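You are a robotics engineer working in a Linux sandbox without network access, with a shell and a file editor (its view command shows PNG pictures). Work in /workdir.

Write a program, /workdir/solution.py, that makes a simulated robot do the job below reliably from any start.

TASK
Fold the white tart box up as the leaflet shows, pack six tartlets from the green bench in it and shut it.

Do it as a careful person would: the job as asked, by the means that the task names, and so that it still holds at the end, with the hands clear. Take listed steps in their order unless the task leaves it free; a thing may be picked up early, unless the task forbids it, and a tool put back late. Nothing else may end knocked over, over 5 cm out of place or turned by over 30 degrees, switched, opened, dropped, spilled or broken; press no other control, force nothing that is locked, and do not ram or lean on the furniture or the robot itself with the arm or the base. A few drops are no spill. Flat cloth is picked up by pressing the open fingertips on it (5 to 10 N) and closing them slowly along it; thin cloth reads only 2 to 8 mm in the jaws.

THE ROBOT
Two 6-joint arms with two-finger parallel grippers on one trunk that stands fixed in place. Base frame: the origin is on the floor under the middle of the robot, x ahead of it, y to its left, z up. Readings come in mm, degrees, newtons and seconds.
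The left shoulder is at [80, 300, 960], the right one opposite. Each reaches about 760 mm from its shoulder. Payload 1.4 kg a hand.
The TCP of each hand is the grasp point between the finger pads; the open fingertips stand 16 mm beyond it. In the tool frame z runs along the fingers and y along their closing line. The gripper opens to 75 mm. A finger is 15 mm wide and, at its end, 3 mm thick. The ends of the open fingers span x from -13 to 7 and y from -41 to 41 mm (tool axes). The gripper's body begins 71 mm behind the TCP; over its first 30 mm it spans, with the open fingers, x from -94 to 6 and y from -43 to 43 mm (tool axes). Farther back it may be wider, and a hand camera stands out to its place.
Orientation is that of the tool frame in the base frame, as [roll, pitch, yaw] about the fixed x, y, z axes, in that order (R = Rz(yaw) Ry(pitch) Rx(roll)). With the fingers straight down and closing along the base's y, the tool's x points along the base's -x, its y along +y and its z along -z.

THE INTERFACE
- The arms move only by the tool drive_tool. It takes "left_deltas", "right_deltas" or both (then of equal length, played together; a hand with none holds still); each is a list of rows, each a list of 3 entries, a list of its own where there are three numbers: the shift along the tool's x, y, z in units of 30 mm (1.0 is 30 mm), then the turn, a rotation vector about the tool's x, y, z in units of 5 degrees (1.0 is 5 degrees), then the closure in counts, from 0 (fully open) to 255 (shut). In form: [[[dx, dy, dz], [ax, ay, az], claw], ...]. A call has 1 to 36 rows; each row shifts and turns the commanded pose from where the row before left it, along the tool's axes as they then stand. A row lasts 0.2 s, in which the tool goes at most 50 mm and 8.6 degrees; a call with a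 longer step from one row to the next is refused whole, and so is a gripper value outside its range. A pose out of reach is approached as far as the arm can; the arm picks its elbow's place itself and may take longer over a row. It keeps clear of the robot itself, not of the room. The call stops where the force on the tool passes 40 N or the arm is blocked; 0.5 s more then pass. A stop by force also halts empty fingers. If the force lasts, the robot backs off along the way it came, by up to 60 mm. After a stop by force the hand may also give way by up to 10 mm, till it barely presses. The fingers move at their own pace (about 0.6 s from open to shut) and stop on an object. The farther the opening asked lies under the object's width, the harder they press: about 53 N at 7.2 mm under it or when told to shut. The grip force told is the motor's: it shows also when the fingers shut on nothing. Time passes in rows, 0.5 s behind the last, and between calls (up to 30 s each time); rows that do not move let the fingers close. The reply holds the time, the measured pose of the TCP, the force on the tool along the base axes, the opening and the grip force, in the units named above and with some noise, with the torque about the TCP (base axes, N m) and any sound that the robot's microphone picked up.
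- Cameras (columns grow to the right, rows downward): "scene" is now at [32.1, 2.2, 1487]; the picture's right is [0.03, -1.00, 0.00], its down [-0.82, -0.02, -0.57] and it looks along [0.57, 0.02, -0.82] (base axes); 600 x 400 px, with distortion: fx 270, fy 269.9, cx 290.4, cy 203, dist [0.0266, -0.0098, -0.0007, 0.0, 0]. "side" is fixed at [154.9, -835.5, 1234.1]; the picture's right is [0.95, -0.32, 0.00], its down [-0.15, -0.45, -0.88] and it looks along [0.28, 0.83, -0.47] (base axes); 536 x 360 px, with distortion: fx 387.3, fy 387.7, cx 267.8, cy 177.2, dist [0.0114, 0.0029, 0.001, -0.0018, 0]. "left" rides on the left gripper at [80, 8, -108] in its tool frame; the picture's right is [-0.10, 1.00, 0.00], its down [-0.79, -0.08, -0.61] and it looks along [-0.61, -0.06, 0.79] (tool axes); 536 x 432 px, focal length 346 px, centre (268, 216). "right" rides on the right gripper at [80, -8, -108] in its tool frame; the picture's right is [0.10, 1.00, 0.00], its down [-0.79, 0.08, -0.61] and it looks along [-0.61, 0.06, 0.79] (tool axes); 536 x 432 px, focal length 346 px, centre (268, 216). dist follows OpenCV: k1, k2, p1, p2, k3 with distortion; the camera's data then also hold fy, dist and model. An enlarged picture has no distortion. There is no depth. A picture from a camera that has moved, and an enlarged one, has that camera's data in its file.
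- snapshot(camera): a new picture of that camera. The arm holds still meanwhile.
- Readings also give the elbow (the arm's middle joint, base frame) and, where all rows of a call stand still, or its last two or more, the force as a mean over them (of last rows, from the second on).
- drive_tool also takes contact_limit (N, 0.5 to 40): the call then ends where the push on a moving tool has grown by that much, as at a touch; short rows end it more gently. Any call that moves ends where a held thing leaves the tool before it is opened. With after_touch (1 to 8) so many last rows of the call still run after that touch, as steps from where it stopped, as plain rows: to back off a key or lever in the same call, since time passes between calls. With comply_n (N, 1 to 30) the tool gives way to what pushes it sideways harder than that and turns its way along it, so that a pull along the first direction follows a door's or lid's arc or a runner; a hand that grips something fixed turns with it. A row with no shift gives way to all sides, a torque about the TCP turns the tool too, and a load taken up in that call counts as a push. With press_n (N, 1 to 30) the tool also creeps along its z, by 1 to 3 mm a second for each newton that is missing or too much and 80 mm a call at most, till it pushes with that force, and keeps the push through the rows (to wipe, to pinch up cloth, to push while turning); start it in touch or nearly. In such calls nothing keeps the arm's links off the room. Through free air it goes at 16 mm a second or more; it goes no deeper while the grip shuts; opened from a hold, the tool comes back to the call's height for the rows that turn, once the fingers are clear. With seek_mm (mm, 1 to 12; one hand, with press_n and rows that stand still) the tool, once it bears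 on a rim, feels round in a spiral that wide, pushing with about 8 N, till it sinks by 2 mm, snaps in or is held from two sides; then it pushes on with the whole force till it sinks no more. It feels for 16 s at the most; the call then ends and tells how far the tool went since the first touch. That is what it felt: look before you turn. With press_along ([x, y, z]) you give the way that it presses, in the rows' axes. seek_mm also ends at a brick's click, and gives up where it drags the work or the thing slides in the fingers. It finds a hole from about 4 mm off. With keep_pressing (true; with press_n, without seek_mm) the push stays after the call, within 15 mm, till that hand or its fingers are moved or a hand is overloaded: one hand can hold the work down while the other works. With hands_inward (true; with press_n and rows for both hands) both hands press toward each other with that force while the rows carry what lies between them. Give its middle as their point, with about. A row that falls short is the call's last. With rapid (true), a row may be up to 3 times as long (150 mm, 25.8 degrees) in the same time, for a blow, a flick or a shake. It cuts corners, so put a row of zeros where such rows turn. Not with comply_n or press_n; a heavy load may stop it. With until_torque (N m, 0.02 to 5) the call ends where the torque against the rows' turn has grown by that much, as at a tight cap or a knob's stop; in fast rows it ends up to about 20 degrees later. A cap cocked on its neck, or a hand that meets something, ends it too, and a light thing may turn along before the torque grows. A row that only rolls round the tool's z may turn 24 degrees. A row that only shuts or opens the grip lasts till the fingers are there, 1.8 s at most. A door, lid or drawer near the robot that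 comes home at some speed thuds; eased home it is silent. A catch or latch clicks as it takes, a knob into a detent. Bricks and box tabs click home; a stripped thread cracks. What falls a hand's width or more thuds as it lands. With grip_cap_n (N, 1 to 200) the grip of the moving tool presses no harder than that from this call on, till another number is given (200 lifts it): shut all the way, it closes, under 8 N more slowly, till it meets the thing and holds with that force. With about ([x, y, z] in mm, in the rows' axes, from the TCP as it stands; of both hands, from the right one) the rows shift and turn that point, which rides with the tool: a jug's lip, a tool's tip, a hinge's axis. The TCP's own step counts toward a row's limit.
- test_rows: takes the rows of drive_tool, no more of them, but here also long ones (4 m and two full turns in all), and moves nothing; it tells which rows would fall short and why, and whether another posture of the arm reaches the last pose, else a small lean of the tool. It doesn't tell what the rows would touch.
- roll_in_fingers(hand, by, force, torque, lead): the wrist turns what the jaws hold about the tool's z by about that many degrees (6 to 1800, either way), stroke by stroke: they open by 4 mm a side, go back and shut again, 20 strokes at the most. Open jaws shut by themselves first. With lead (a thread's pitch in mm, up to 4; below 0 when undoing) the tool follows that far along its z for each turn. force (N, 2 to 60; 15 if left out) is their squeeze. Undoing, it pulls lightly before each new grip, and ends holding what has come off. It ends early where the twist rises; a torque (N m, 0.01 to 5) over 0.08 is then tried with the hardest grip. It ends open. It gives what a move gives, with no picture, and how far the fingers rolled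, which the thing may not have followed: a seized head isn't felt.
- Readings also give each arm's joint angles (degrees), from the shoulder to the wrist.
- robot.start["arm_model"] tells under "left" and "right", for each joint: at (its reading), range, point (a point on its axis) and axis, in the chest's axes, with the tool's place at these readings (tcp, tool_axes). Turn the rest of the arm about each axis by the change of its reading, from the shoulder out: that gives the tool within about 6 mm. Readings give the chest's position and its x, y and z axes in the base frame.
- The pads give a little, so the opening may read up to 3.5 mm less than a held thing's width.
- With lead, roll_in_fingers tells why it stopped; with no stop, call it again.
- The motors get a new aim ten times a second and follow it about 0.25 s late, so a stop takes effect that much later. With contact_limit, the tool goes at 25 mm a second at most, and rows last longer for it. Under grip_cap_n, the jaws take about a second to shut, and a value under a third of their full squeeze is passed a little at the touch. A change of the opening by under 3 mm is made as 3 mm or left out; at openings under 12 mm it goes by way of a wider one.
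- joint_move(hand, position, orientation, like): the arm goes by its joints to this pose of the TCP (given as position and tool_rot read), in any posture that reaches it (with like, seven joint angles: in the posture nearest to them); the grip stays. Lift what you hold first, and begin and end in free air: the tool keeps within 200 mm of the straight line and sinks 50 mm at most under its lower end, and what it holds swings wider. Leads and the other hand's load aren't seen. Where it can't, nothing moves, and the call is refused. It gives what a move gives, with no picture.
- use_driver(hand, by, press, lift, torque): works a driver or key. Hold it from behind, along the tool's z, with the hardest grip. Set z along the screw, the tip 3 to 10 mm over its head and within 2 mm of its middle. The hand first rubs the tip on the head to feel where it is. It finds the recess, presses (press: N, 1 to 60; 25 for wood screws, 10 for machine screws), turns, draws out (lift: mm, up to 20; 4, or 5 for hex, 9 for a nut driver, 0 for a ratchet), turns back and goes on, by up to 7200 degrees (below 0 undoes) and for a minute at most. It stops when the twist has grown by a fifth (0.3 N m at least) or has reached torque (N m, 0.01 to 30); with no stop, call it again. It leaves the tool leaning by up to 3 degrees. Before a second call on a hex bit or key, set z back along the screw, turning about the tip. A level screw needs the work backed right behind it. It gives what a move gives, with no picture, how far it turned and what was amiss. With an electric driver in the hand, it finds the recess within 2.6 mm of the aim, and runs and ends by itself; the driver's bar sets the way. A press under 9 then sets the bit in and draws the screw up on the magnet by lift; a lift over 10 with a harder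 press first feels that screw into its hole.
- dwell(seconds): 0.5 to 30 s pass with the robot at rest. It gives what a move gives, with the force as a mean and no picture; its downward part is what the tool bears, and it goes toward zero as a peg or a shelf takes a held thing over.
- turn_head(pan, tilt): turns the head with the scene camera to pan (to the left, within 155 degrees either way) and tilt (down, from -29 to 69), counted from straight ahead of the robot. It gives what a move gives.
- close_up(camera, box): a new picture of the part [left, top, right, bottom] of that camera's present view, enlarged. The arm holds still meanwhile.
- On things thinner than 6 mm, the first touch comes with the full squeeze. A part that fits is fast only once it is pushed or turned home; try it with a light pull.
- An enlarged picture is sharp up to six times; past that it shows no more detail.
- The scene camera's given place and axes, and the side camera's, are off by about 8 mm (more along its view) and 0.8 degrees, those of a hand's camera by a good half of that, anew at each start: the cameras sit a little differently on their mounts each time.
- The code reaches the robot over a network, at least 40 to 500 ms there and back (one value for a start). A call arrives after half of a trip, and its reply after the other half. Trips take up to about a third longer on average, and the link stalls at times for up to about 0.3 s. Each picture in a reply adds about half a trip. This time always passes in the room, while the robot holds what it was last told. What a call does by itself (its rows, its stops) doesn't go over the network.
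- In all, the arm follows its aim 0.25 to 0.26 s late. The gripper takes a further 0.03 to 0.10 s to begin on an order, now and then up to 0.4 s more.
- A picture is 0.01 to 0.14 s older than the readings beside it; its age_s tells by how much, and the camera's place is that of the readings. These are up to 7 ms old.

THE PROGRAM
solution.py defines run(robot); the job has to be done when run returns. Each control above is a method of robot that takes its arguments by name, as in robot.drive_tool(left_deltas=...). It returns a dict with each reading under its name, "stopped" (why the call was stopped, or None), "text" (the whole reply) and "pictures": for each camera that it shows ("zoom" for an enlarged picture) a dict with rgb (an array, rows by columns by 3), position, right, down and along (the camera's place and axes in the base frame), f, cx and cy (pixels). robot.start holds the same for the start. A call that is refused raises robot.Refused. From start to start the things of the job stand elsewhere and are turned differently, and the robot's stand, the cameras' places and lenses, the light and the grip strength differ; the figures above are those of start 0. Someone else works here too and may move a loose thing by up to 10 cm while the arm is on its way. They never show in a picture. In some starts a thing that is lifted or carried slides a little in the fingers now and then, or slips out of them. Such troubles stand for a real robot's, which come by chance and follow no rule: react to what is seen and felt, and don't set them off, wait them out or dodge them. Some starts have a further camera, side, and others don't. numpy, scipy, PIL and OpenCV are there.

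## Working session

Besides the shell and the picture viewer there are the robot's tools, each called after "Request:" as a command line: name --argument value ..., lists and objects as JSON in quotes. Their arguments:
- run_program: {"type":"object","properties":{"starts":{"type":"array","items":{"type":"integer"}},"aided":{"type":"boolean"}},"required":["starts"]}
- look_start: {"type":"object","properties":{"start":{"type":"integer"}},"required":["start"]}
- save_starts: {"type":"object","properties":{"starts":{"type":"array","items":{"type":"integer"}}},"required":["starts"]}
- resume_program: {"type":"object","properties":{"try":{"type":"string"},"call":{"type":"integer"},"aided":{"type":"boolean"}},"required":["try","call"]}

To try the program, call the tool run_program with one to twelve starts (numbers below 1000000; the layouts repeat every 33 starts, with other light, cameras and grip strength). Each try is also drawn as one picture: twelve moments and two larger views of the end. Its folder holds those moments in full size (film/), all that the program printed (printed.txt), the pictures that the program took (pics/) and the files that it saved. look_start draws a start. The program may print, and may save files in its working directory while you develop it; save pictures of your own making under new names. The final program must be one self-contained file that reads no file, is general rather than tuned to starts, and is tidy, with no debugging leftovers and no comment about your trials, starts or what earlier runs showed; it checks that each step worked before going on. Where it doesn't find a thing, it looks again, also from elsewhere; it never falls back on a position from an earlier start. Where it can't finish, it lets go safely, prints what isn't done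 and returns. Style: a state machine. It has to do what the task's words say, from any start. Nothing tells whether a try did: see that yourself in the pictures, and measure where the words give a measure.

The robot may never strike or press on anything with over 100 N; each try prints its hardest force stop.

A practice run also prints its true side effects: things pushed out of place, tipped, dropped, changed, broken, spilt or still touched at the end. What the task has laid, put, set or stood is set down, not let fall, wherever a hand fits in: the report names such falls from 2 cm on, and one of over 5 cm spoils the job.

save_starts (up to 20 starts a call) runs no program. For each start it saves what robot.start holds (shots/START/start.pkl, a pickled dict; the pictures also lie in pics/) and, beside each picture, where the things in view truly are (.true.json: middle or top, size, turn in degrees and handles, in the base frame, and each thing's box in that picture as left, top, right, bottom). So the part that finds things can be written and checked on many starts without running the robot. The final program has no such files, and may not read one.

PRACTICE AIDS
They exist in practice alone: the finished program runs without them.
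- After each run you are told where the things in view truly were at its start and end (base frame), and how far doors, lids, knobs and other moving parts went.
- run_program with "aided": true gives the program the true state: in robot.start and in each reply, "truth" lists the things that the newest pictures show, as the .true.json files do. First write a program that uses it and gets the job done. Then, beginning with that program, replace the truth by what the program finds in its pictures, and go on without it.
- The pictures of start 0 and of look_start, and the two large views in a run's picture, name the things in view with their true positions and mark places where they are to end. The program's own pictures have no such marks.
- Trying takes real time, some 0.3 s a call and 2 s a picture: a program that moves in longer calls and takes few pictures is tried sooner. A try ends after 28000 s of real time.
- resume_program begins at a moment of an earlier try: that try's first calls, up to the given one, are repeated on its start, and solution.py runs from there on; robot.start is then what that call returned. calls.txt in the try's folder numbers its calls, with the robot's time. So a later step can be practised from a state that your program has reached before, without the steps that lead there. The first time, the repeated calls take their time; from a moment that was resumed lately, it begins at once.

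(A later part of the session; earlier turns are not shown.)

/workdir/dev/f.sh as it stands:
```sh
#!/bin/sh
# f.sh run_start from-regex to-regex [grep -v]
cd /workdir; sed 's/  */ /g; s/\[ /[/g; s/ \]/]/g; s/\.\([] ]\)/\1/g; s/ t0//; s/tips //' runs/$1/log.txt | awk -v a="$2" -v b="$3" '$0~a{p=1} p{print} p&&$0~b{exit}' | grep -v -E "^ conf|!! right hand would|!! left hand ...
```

```bash
cd /workdir; for s in 2 3 4 5 8 9 10 11 12 13; do echo "== $s"; grep -E "^transfer|> picked" runs/096_start$s/log.txt | sed 's/  */ /g; s/\[ /[/g' | awk '/^transfer/{h=$2" "$3} /picked/{sub(/.*err/,"");printf "%s %s | ", substr(h,1,1) substr(h,index(h," ")), $0} END{print ""}'; done
```

```text
== 2

== 3
l 16  [0.4 -0.5 1. ] w 38.9 g 16.1 | l 0  [-1.2 -0.1 0.3] w 42.0 g 3.4 | l 38  [-1.4 -0.7 -3.5] w 43.6 g 2.8 | r 0  [1.7 -2.3 -0.8] w 46.4 g 1.5 | r 24  [1.2 0.6 1.8] w 41.9 g 4.3 | l 16  [-0.1 -0.9 0.5] w 40.2 g 2.5 | l 24  [0.2 -1. -0.9] w 43.6 g 2.3 | l 24  [1.1 -0.1 1.6] w 41.2 g 3.9 | r 38  [-0.1 1.2 -1.5] w 43.4 g 3.1 | r 0  [1.2 1.2 1.9] w 46.5 g 2.1 | 
== 4
r 0  [0.9 1.3 -1.4] w 47.2 g 1.3 | l 16  [1.1 -1.7 1.2] w 43.2 g 2.2 | l 24  [1.5 -0.7 2.3] w 41.8 g 4.5 | l 0  [-0.4 -0.5 2.2] w 43.2 g 2.6 | r 24  [2. -0.4 1.9] w 42.8 g 3.3 | l 38  [0.6 -0.4 2.6] w 43.0 g 3.3 | r 0  [0.1 -0.6 0.2] w 39.2 g 12.7 | l 48.5  [-0.8 -0.8 -1.3] w 42.6 g 3.1 | r 8  [0.1 -0.2 -0.3] w 42.4 g 3.1 | 
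== 5
l 31  [1.9 -0.4 0.8] w 43.3 g 2.2 | l 0  [-1.1 0.8 1.6] w 42.9 g 2.1 | l 0  [0.4 -1.6 -0.2] w 38.1 g 4.7 | l 0  [0.2 -0.8 -0.3] w 42.5 g 2.3 | r 0  [4.7 -4.4 7.2] w 43.3 g 1.6 | r 24  [6.1 1. 7.2] w 42.9 g 1.2 | l 16  [2.3 -0.7 1.7] w 42.5 g 2.4 | l 24  [2. -1.8 0.6] w 42.9 g 2.0 | l 24  [0.2 -1. -0.6] w 43.3 g 1.9 | l 24  [1.5 -0.4 1.5] w 43.3 g 1.4 | 
== 8
r 24  [5.2 -1.8 5.3] w 42.7 g 2.4 | l 24  [1.7 -0.9 1.9] w 41.1 g 3.5 | l 24  [0.9 -0.4 -0.3] w 42.7 g 2.6 | l 0  [-0.3 -0.6 -0.6] w 41.3 g 3.5 | r 16  [2. -1.6 1.8] w 42.3 g 2.4 | l 24  [-3.6 -0.1 -3.4] w 44.4 g 1.0 | l 24  [6.1 2.8 -3.2] w 43.9 g 1.6 | r 0  [-0.3 -0.4 -0.7] w 42.8 g 1.7 | 
== 9
l 31  [1.5 0.7 0.4] w 43.4 g 2.1 | l 16  [-0.4 -0.7 1. ] w 41.8 g 3.2 | l 0  [3.9 -1.2 2.4] w 42.0 g 2.2 | r 0  [-2. -1.4 0.6] w 41.6 g 3.1 | r 0  [-1.9 0.5 2.4] w 43.0 g 2.1 | r 24  [2.9 -1.6 1.7] w 43.4 g 1.9 | l 24  [1.7 0.2 1.2] w 42.2 g 2.6 | l 24  [0.2 -0.3 0.8] w 43.6 g 2.0 | r 31  [3. -1.6 2.4] w 41.6 g 2.6 | r 8  [-1.2 -2.7 -2.6] w 43.2 g 1.8 | 
== 10
r 24  [0.8 1.1 2.4] w 41.4 g 2.3 | l 24  [2.5 -1.1 2.5] w 42.7 g 1.8 | l 24  [1.9 -0.9 0.1] w 41.4 g 3.1 | l 0  [-1.8 -0.8 1.2] w 42.0 g 2.9 | r 16  [0.5 -0.9 -0. ] w 42.9 g 2.3 | l 16  [-0.2 0.3 0.3] w 41.6 g 3.8 | l 0  [0.3 -1.3 -0.5] w 41.8 g 2.8 | r 0  [-2.1 1.5 -0.8] w 43.3 g 2.4 | 
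== 11
l 0  [-0.5 -0.8 1.3] w 41.4 g 4.3 | l 38  [-0.5 -0.5 2.8] w 42.4 g 3.4 | l 0  [-1.7 1.1 0.3] w 38.2 g 11.8 | l 24  [-0.6 -1.3 -0.2] w 41.8 g 4.4 | r 0  [7.3 -0.7 9. ] w 42.7 g 2.3 | r 24  [-0.3 -0.8 -1.3] w 41.3 g 5.0 | l 16  [0.1 -1.5 -0.9] w 43.8 g 2.0 | l 24  [-1.4 -1.7 1.2] w 42.2 g 3.7 | l 24  [3.4 -0.9 2.3] w 41.8 g 3.3 | l 24  [0. 0.2 1.5] w 41.4 g 3.8 | 
== 12
l 24  [-2.3 0.2 -0.5] w 42.6 g 2.1 | r 0  [2.9 0.2 4.5] w 41.4 g 3.2 | r 0  [0.1 -0. 2. ] w 42.9 g 2.4 | r 24  [0.7 0.5 -0.1] w 43.3 g 2.5 | l 8  [-0.3 -0.5 -1.5] w 41.4 g 3.0 | l 24  [1.7 -0.9 1.8] w 43.7 g 1.8 | l 24  [-0.3 0.1 1.1] w 46.0 g 2.2 | r 0  [-0.5 1.2 -0.1] w 42.9 g 1.8 | 
== 13
r 0  [0.6 -1. 2.8] w 42.7 g 2.1 | l 16  [2.3 -0.2 2.3] w 42.7 g 2.6 | l 24  [2.4 -0.2 2.1] w 43.2 g 2.4 | l 0  [1.7 -1. 2.1] w 41.6 g 3.1 | r 24  [1.2 -1. 1.7] w 40.8 g 3.3 | l 24  [-1.1 0.4 0.9] w 43.2 g 1.9 | l 38  [9.1 -2.2 14.9] w 25.9 g 0.0 | l 38  [1.3 -0.4 -1.8] w 43.5 g 2.5 | r 0  [2.5 0.1 2.9] w 42.4 g 2.2 | 
```

```bash
cd /workdir; cat src/d_rig.py
```

```text
# ------------------------------------------------------------------ moving the arms

OPEN = 75.
STIFFNESS = np.radians([80, 80, 80, 10, 10, 10])
FRICTION = {'left': [.35, .3, .45, 1.25, 1.15, .85], 'right': [.46, .3, .45, 1.35, .98, 1.02]}
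LOAD_FRICTION = np.array([0, 3.4, 2.4, 0, 0, 0]) / 1000
SAG = np.array([0, -.09, -.3, .03, -.05, 0])
COMMAND_RANGE = (LOWER + [.4, .4, -5, .4, .4, .4], UPPER - .4)
# The robot's deck reaches this far (x, y, z); right of NEIGHBOURS (y, z) other things stand on the bench.
DECK = np.array([162., 430., 895.])
NEIGHBOURS = (-610., 870.)
WRIST_BALLS = [(68, 76, 35), (76, 27, 37), (0, 0, 54)]
FOREARM_BALLS = [(70, -45, 32), (85, 0, 28), (120, -45, 40), (170, -50, 60)]
FINGER_BALLS = 10
CELL = 4.
PLAN_X, PLAN_Y = np.arange(120, 900, CELL), np.arange(-800, 560, CELL)
FENCE_LEAN = .5


class Setback(Exception):
    """A step did not go as planned."""


def hand_hull(width):
    """Corner points of the hand behind its fingertips; the last eight are the camera's."""
    finger = [(6, 26, -55), (6, 26, -71), (-97, 26, -71), (-97, 8, -58), (-56, 12, -40), (-56, 0, -40)]
    points = [(x, side * (width / 2 + y), z) for side in (1, -1) for x, y, z in finger]
    points += [(x, y, z) for x in (-94, 6) for y in (-43, 43) for z in (-71, -101)]
    points += [(-44 + 31 * cos(a), 31 * sin(a), z) for a in range(0, 360, 45) for z in (-135, -200)]
    points += [(80 + x, y, -108 + z) for x in (-18, 18) for y in (-24, 24) for z in (-18, 18)]
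    return np.array(points, float)


def hand_balls(width):
    """Balls (x, y, z, radius) that cover the hand, those of the fingers first."""
    finger = [(-2, 2, 8, 9), (-6, 3, -10, 13), (-14, 3, -30, 19), (-30, 3, -48, 22), (-59, 0, -73, 33)]
    body = [(-25, 0, -86, 38), (-67, 0, -88, 43), (-42, 0, -130, 31), (-42, 0, -169, 28), (35, 0, -122, 14), (85, 0, -114, 24)]
    return np.array([(x, side * (width / 2 + y), z, r) for side in (1, -1) for x, y, z, r in finger] + body, float)


def joint_room(q):
    return min((q - LOWER).min(), (UPPER - q).min())


def gap_between(a, b):
    return (cdist(a[:, :3], b[:, :3]) - a[:, 3, None] - b[:, 3]).min()


def best(candidates, score, what):
    """The candidate with the highest score; a score of None rules one out."""
    scored = [(value, i) for i, candidate in enumerate(candidates) if (value := score(candidate)) is not None]
    if not scored:
        raise Setback(f'no pose of the hand will do for {what}')
    return candidates[max(scored)[1]]


def fingertips(point, x, z=(0, 0, -1)):
    """The tool's pose with the middle of its fingertips at this point."""
    return pose(point, frame(z, x)) @ shift(z=-TIP)


def row(A, B, width):
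    step = invert(A) @ B
    return [(step[:3, 3] / 30).tolist(), (rotvec(step[:3, :3]) / 5).tolist(), float(np.clip(255 * (1 - width / OPEN), 0, 255))]


class Arm:
    """One arm: where its tool truly is, and the commands that make up for its soft, rubbing joints."""

    def __init__(self, hand, reading):
        self.hand = hand
        self.offsets = np.zeros(6)
        self.mount = np.eye(4)
        self.fence = np.full(len(PLAN_Y), PLAN_X[-1])
        self.way_down, self.adrift = None, True
        self.width = reading[hand + '_grip_width']
        self.read(reading)
        self.anchor(read_pose(reading, hand))

    def read(self, reading):
        self.joints = inverse(self.hand, read_pose(reading, self.hand))
        self.opening = reading[self.hand + '_grip_width']
        self.force = np.array(reading[self.hand + '_ft_force'])

    def anchor(self, command):
        """Starts afresh from a commanded pose that is known."""
        self.command = command
        self.goal = self.joints.copy()
        self.way = np.clip((inverse(self.hand, command) - self.joints - SAG) / self.band(self.joints), -1, 1)
        self.push, self.trim = np.zeros(3), np.zeros((2, 6))

    def place(self, q):
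        return self.mount @ forward(self.hand, q + self.offsets)

    def solve(self, T):
        return inverse(self.hand, invert(self.mount) @ T) - self.offsets

    @property
    def pose(self):
        return self.place(self.joints)

    @property
    def aim(self):
        return self.place(self.goal)

    def band(self, q):
        """How far each joint trails its command."""
        T, points, axes = linkage(self.hand, q)
        lever = apply(T, [-30, 0, -110]) - points
        return FRICTION[self.hand] + LOAD_FRICTION * np.abs(lever[:, 1] * axes[:, 0] - lever[:, 0] * axes[:, 1])

    def lead(self, T, push):
        """The command under which the tool moves on to T and pushes with this force at its fingertips."""
        q = self.solve(T)
        self.way = np.clip(self.way + (q - self.goal) / .15, -1, 1)
        self.goal, self.push = q, push
        ahead = (self.band(q) + np.where(self.way > 0, *self.trim)) * self.way
        return forward(self.hand, np.clip(q + SAG + ahead + self.give(q) @ push, *COMMAND_RANGE))

    def give(self, q):
        """How far each joint gives per newton on the fingertips."""
        tool, points, axes = linkage(self.hand, q)
        return np.cross(axes, apply(tool, [0, 0, TIP]) - points) / 1000 / STIFFNESS[:, None]

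    def lag(self):
        """The further push that would bring the tool to its aim."""
        return np.linalg.lstsq(self.give(self.goal), self.goal - self.joints, rcond=None)[0]

    def cover(self, q, width):
        """Balls that cover the arm at these joint angles, as the motors reckon it."""
        T, (_, shoulder, elbow, wrist, centre, _), axes = linkage(self.hand, q)
        hand = hand_balls(width)
        hand[:, :3] = apply(T, hand[:, :3])
        links = [[*(wrist + a * unit(end - wrist) + b * cross(unit(end - wrist), axes[3])), radius]
                 for end, balls in ((centre, WRIST_BALLS), (elbow, FOREARM_BALLS)) for a, b, radius in balls]
        return np.vstack([hand, links, np.c_[np.linspace(elbow, shoulder, 4), np.full(4, 50.)]])

    def balls(self, T, width):
        """Balls that cover the arm where it truly is."""
        balls = self.cover(self.solve(T) + self.offsets, width)
        return np.c_[apply(self.mount, balls[:, :3]), balls[:, 3]]

    def sweep(self, path, width):
        path = [item if isinstance(item, tuple) else (item, width) for item in path]
        return np.vstack([self.cover(self.solve(T), opening) for T, opening in path])

    def room(self, T, width, rival=None, things=None):
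        """A rough margin (degrees, or some mm) of a pose to the joints' limits, the robot, the room, the other arm and things."""
        q = self.solve(T)
        room = joint_room(q)
        if room < 0:
            return room
        corners, (tool, (_, shoulder, elbow, *_), _) = hand_hull(width), linkage(self.hand, q)
        (x, y, z), read = apply(T, corners).T, apply(tool, corners)
        robot = min((np.abs(read) - DECK).max(1).min(), np.hypot(x, y).min() - 90,
                    cdist(read, [shoulder, (shoulder + elbow) / 2, elbow]).min() - 65)
        fence = np.interp(y, PLAN_Y, self.fence) + FENCE_LEAN * (z - BENCH) - x
        aside = np.maximum(y - NEIGHBOURS[0], z - NEIGHBOURS[1])
        room = min(room, robot / 2 + 3, (z.min() - BENCH - CARD) / 2 + 2, fence.min() / 4, aside.min() / 4)
        if rival is not None and room >= 0:
            room = min(room, gap_between(self.cover(q, width), rival) / 3)
        if things is not None and len(things) and room >= 0:
            room = min(room, gap_between(self.balls(T, width), things) / 3)
        return room

    def leeway(self, path, width, rival=None, things=None):
        """The least room along a path of poses, or of (pose, opening) pairs."""
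        least = np.inf
        for item in path:
            least = min(least, self.room(*(item if isinstance(item, tuple) else (item, width)), rival, things))
            if least < 0:
                break
        return least


class Rig:
    """The robot's two arms."""

    def __init__(self, robot):
        self.robot = robot
        self.reading = robot.start
        self.clicks = 0
        self.left, self.right = Arm('left', robot.start), Arm('right', robot.start)

    def partner(self, arm):
        return self.left if arm is self.right else self.right

    def other(self, arm):
        """Balls that cover the other arm."""
        other = self.partner(arm)
        return other.cover(other.goal, other.width)

    def take(self, reading):
        self.reading = reading
        self.clicks += sum(line.count('click') for line in reading['text'].splitlines() if line.startswith('heard'))
        self.left.read(reading)
        self.right.read(reading)

    def send(self, arm, commands, yielding=False, **options):
        """Drives through (commanded pose, opening) pairs. With yielding, card that leaves the fingers is no reason to stop."""
        while commands:
            steps = [(arm.command, 0)]
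            for T, width in commands:
                start = steps[-1][0]
                distance, angle = apart(start, T)
                count = int(max(distance / 48, angle / 8.3)) + 1
                steps += [(blend(start, T, (i + 1) / count), width) for i in range(count)]
            rows = [row(A, B, width) for (A, _), (B, width) in zip(steps, steps[1:37])]
            self.take(self.robot.drive_tool(**{arm.hand + '_deltas': rows}, **options))
            arm.command, commands, stopped = steps[len(rows)][0], steps[len(rows) + 1:], self.reading['stopped']
            if stopped and yielding and 'held thing left' in stopped:
                other = self.partner(arm)
                holding = [(other.command, other.width)]
                for each in arm, other:
                    each.command, each.adrift = read_pose(self.reading, each.hand), True
                self.send(other, holding, yielding=True)
                commands = steps[int(re.search(r'\d+', stopped)[0]):]
            elif stopped or 'out of reach' in self.reading['text']:
                for each in self.left, self.right:
                    each.anchor(read_pose(self.reading, each.hand))
                    each.adrift = True
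                raise Setback(stopped or 'a row fell short')

    def bearable(self, arm, points):
        """The share of their push that (pose, opening, push) points can have before the command would lie in the robot itself."""
        for share in 1, .9, .8, .7, .6, .5:
            twin = copy(arm)
            steps = [(arm.command, 0)] + [(twin.lead(T, 1.1 * share * push), width) for T, width, push in points[:36]]
            rows = [row(A, B, width) for (A, _), (B, width) in zip(steps, steps[1:])]
            if 'fall short' not in self.robot.test_rows(**{arm.hand + '_deltas': rows})['text']:
                return share
        return .4

    def move(self, arm, path, width=None, push=None, step=25, twist=6, rest=1, **options):
        """Takes the tool along true poses; an item of the path may also be (pose, opening) or (pose, opening, push)."""
        if width is not None:
            arm.width = width
        last = (arm.aim, arm.width, arm.push)
        points = []
        for item in path if isinstance(path, list) else [path]:
            T, opening, force = (*item, None)[:3] if isinstance(item, tuple) else (item, None, None)
            opening = last[1] if opening is None else opening
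            force = np.array(force if force is not None else last[2] if push is None else push, float)
            distance, angle = apart(last[0], T)
            count = int(max(distance / step, angle / twist, np.linalg.norm(force - last[2]) / 3) - 1e-6) + 1
            points += [(blend(last[0], T, t), last[1] + t * (opening - last[1]), last[2] + t * (force - last[2]))
                       for t in np.arange(1, count + 1) / count]
            last = (T, opening, force)
        if min(joint_room(arm.solve(T)) for T, _, _ in points) < .5:
            raise Setback('a pose is out of reach')
        share = self.bearable(arm, points) if np.linalg.norm(last[2]) > 5 else 1
        log(*['  share', arm.hand, share] * (share < 1))
        commands = [(arm.lead(T, share * force), opening) for T, opening, force in points]
        arm.width = last[1]
        self.send(arm, commands + commands[-1:] * rest, **options)

    def track(self, arm, path, most, **options):
        """Follows a path under a load, item by item, pushing as hard as the lag shows to be needed, up to most."""
        for item in path:
            push = arm.push + .8 * arm.lag()
            self.move(arm, [item], push=push * min(1, most / max(np.linalg.norm(push), 1e-6)), **options)

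    def jump(self, arm, T):
        """Goes by the joints to a pose in free air, which also makes the commanded pose known again."""
        q = arm.solve(T)
        command = forward(arm.hand, q)
        self.take(self.robot.joint_move(
            hand=arm.hand, position=command[:3, 3].tolist(), like=np.insert(q, 2, 0).tolist(),
            orientation=Rotation.from_matrix(command[:3, :3]).as_euler('xyz', degrees=True).tolist()))
        arm.anchor(command)
        arm.adrift = False

    def settle(self, arm, tries=2):
        """Works off what is left of the joints' lag in free air, and trims their lead for the moves that follow."""
        for _ in range(tries):
            error, band = arm.goal - arm.joints, arm.band(arm.goal)
            self.note(arm, error, band)
            if np.abs(error / [1, 1, 1, 2, 2, 3]).max() < .12:
                return
            lacking = np.where(np.abs(arm.way) > .9, error * np.sign(arm.way), 0)
            arm.trim += np.where([arm.way > 0, arm.way < 0], lacking, np.minimum(lacking, 0))
            arm.trim = np.clip(arm.trim, -.8 * band, .8 * band)
            arm.way = np.where((lacking <= 0) & (np.abs(error) > .08), np.sign(error), arm.way)
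            T = arm.lead(arm.aim, arm.push)
            self.send(arm, [(blend(arm.command, T, .5), arm.width), (T, arm.width), (T, arm.width)])

    def route(self, arm, corners):
        """Poses on the way through these, going evenly by the joints."""
        poses = []
        for A, B in zip(corners, corners[1:]):
            distance, angle = apart(A, B)
            count = int(max(distance / 32, angle / 6.5)) + 1
            poses += [arm.place(q) for q in np.linspace(arm.solve(A), arm.solve(B), count + 1)[1:]]
        return poses

    def detours(self, arm, start, goal):
        """Corners of ways from start to goal: straight, over the top, then ever more roundabout."""
        for here, there in (0, 0), (40, 0), (0, 40), (40, 40), (90, 40), (40, 90), (90, 90), (150, 150):
            yield [shift(z=here) @ start] * (here > 0) + [shift(z=there) @ goal] * (there > 0) + [goal]
        dice = np.random.default_rng(0)
        for spread in np.linspace(.3, 1.5, 300):
            first, last = (shift(*dice.normal(0, 25 * spread, 2), dice.uniform(0, 90)) @ T @ shift(z=-dice.uniform(0, 50))
                           for T in (start, goal))
            middle = (arm.solve(start) + arm.solve(goal)) / 2 + dice.normal([0, -12, 0, 0, 0, 0], spread * np.array([20, 12, 15, 25, 25, 25]))
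            yield [first, arm.place(np.clip(middle, LOWER + 5, UPPER - 5)), last, goal]

    def travel(self, arm, T, width, things):
        """Goes through free air to T, clear of the other arm and of things (balls)."""
        other, start, widest = self.other(arm), arm.aim, max(width, arm.width)
        ends = [(E, arm.room(E, widest, other), gap_between(arm.balls(E, widest), things)) for E in (start, T)]

        def clear(P):
            slack = [(room + apart(P, E)[0] / 20 - 1, gap + apart(P, E)[0] / 8 - 4) for E, room, gap in ends]
            room, gap = np.min(slack + [(4, 10)], axis=0)
            return (joint_room(arm.solve(P)) > .6 and arm.room(P, widest, other) >= room
                    and gap_between(arm.balls(P, widest), things) >= gap)

        for corners in self.detours(arm, start, T):
            if all(clear(C) for C in corners):
                poses = self.route(arm, [start] + corners)
                if all(clear(P) for P in poses):
                    arm.trim[:] = 0
                    return self.move(arm, poses, width=width, push=(0, 0, 0), step=45, twist=8, rest=0, grip_cap_n=200)
        raise Setback('there is no clear way for the hand')
```

```bash
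cd /workdir; ls runs/096_start8 | head -30; cat runs/096_start8/printed.txt | tail -20; W=170 dev/f.sh 096_start8 "folding the flap" "packing the six" "look"; tail -12 runs/096_start8/log.txt | cut -c1-200
```

```text
calls.txt
film
film.png
log.txt
looks.pkl
marks.pkl
pics
printed.txt
settle.txt
solution.py
Setback in shutting the box: the flap did not go in behind the front wall
Setback in shutting the box: the flap did not go in behind the front wall
Setback in shutting the box: the lid does not stand as it should
Not done: shutting the box
@445 folding the flap t=1167/1304
transfer right 24 [406 157.8] 52.9 [461.1 -115.5] 4.7
 sight [1.5 8.4 2.6]
 > picked tart-tcp [-8 -1.7 -18.4] in box [18 -296 10] tilt 0.0 err [5.2 -1.8 5.3] w 42.7 g 2.4
 load [12.1 -0.1 22.7] [2.1 -0 -0]
 > set tart-tcp [-4.5 -0.2 -16.6] in box [-55 -26 13] tilt 2.0 err [0.7 0.1 0.2] w 42.7 g 1.6
 > left tart-tcp [-12.4 -3.3 -83.4] in box [-55 -26 13] tilt 0.0 err [8.6 3 4.9] w 54.6 g 0.0
transfer left 24 [366.2 236.6] -11.7 [347.3 -106.6] 5.2
 sight [0.2 4.5 0.2]
 > picked tart-tcp [1.6 -1.3 -12.6] in box [64 -372 10] tilt 0.0 err [1.7 -0.9 1.9] w 41.1 g 3.5
 load [6 -1.3 21.9] [4.9 -2 -0]
 > set tart-tcp [1.2 -0.6 -13.6] in box [59 -27 13] tilt 0.0 err [0.2 0.1 0.4] w 41.1 g 3.6
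 > left tart-tcp [-0.6 5.2 -76.3] in box [59 -27 13] tilt 0.0 err [1.9 -5.8 1.1] w 55.3 g 0.3
transfer left 24 [491.3 154.6] -18.6 [342.8 -163.3] -98.6
 sight [3 4.2 0.4]
 > picked tart-tcp [1.8 -0.5 -10.6] in box [-69 -302 10] tilt 0.0 err [0.9 -0.4 -0.3] w 42.7 g 2.6
 load [3.5 -0.8 20.5] [-2.2 -5.3 -0]
 > set tart-tcp [2.9 -1.5 -12] in box [60 25 12] tilt 0.0 err [-2.5 -2.9 0.1] w 42.7 g 2.5
 > left tart-tcp [-5.1 -6.4 -75] in box [60 25 13] tilt 0.0 err [5.6 2 2.1] w 54.7 g 0.0
transfer left 0 [449.3 241.6] -8.5 [330 12] -6.8
 sight [-0.2 5.9 0.8]
 > picked tart-tcp [1.9 -1.3 -9.2] in box [-19 -385 10] tilt 0.0 err [-0.3 -0.6 -0.6] w 41.3 g 3.5
 load [-1.5 -0.4 18.4] [2.2 -1 -0]
 > set tart-tcp [2.7 -0.5 -8.5] in box [83 -145 10] tilt 1.0 err [-1.4 1.2 -0.9] w 41.3 g 3.3
 > left tart-tcp [-1.5 2.2 -68.9] in box [83 -145 10] tilt 0.0 err [2.8 -1.6 -2.5] w 55.3 g 0.0
transfer right 16 [329.4 13.6] 49.3 [456.5 -172.2] 77.9
 sight [-0 0.7 0.9]
 > picked tart-tcp [-0.1 -0.4 -13] in box [82 -145 10] tilt 0.0 err [2 -1.6 1.8] w 42.3 g 2.4
 load [5.4 0.3 21.4] [-0.2 2.1 -0]
 > set tart-tcp [-0.8 0.5 -13] in box [-58 32 13] tilt 1.0 err [0.4 -1.7 0.2] w 42.3 g 2.4
 > left tart-tcp [-3.1 2.8 -71.1] in box [-59 32 13] tilt 0.0 err [2.8 -5 -3.7] w 55.3 g 0.2
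transfer left 24 [602.9 127.3] -17.7 [404.1 -111.2] 9.9
 sight [4.1 3.6 0.5]
 > picked tart-tcp [6.7 -1.5 -7.5] in box [-184 -282 10] tilt 0.0 err [-3.6 -0.1 -3.4] w 44.4 g 1.0
 load [3.2 -3.8 17.1] [-2.8 -6.2 0]
 > set tart-tcp [8.5 1.1 -5.8] in box [-1 -33 13] tilt 0.0 err [-2.2 1.6 -1.9] w 34.3 g 4.9
 > left tart-tcp [5.3 7.2 -75.7] in box [0 -32 13] tilt 0.0 err [1.5 -2.6 6] w 55.4 g 0.0
transfer left 24 [617.2 242.7] -5.9 [330 12] -46.8
 sight [3.4 5.5 0.2]
 > picked tart-tcp [-3.5 -2.7 -7.5] in box [-188 -398 10] tilt 0.0 err [6.1 2.8 -3.2] w 43.9 g 1.6
 load [8 -1.2 15.2] [1.6 -5 -0]
 > set tart-tcp [-2.4 -1 -6] in box [84 -140 12] tilt 1.0 err [1.2 -0.1 -0.2] w 43.9 g 2.2
 > left tart-tcp [-11.2 -1.3 -73.8] in box [84 -140 10] tilt 0.0 err [9.9 0.1 3.7] w 54.9 g 0.1
transfer right 0 [328.8 12.7] 49.3 [401.1 -165.3] 1.5
 sight [-0.1 -2.1 0.4]
 > picked tart-tcp [2.9 -0.3 -8.7] in box [83 -141 10] tilt 0.0 err [-0.3 -0.4 -0.7] w 42.8 g 1.7
 load [-1.5 -0.4 18.3] [2.6 -0.8 -0]
 > set tart-tcp [2.7 -2.3 -8.7] in box [1 33 14] tilt 1.0 err [-2.5 -0.2 0.7] w 42.8 g 2.1
 > left tart-tcp [-3.5 -2.2 -65.2] in box [1 33 13] tilt 0.0 err [3.7 -0.3 -5.9] w 54.7 g 0.1
@646 packing the six tartlets t=1606/1676
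 look1078 0.32 [453. -52.] 179 e [-1.  1.  0.] bw=74(74) l=59(58) f=89(89)
 look1081 0.32 [453. -53.] 179 e [-1.  0.  0.] bw=75(75) l=59(58) f=89(89)
 look1084 0.32 [453. -52.] 179 e [-1.  1.  0.] bw=78(79) l=61(60) f=89(89)
SETBACK the lid does not stand as it should ['shut:2101', 'slope_lid:2048'] box[458. -48.] y179 t0 bw=81 f=89 l=61
 look1093 0.27 [453. -51.] 179 e [-1. -0. -1.] bw=53(51) l=54(55) f=92(89)
 look1094 0.27 [453. -51.] 179 e [-1. -0. -1.] bw=53(51) l=54(55) f=92(89)
bring [ 400. -140.] 176.0
 conf1097 0.28 [453. -51.] 179 e [-0. -0. -1.] fw=95(90)
   > pinch l tips [-107.  -32.   26.]  err [ 2.  1. -6.] F [-2.  0.  7.] w 2.0 g 54 box[453. -44.] y179 t1 
  ~moved [-41. -82.] drive_tool ['shut:2095', 'ready:1305', 'carry:1272']
 look1107 0.26 [ 408. -130.] 177 e [ 1.  0. -0.] fw=95(90)
 look1108 0.25 [ 408. -130.] 177 e [ 1.  0. -0.] f=97(89) fw=95(90)
```

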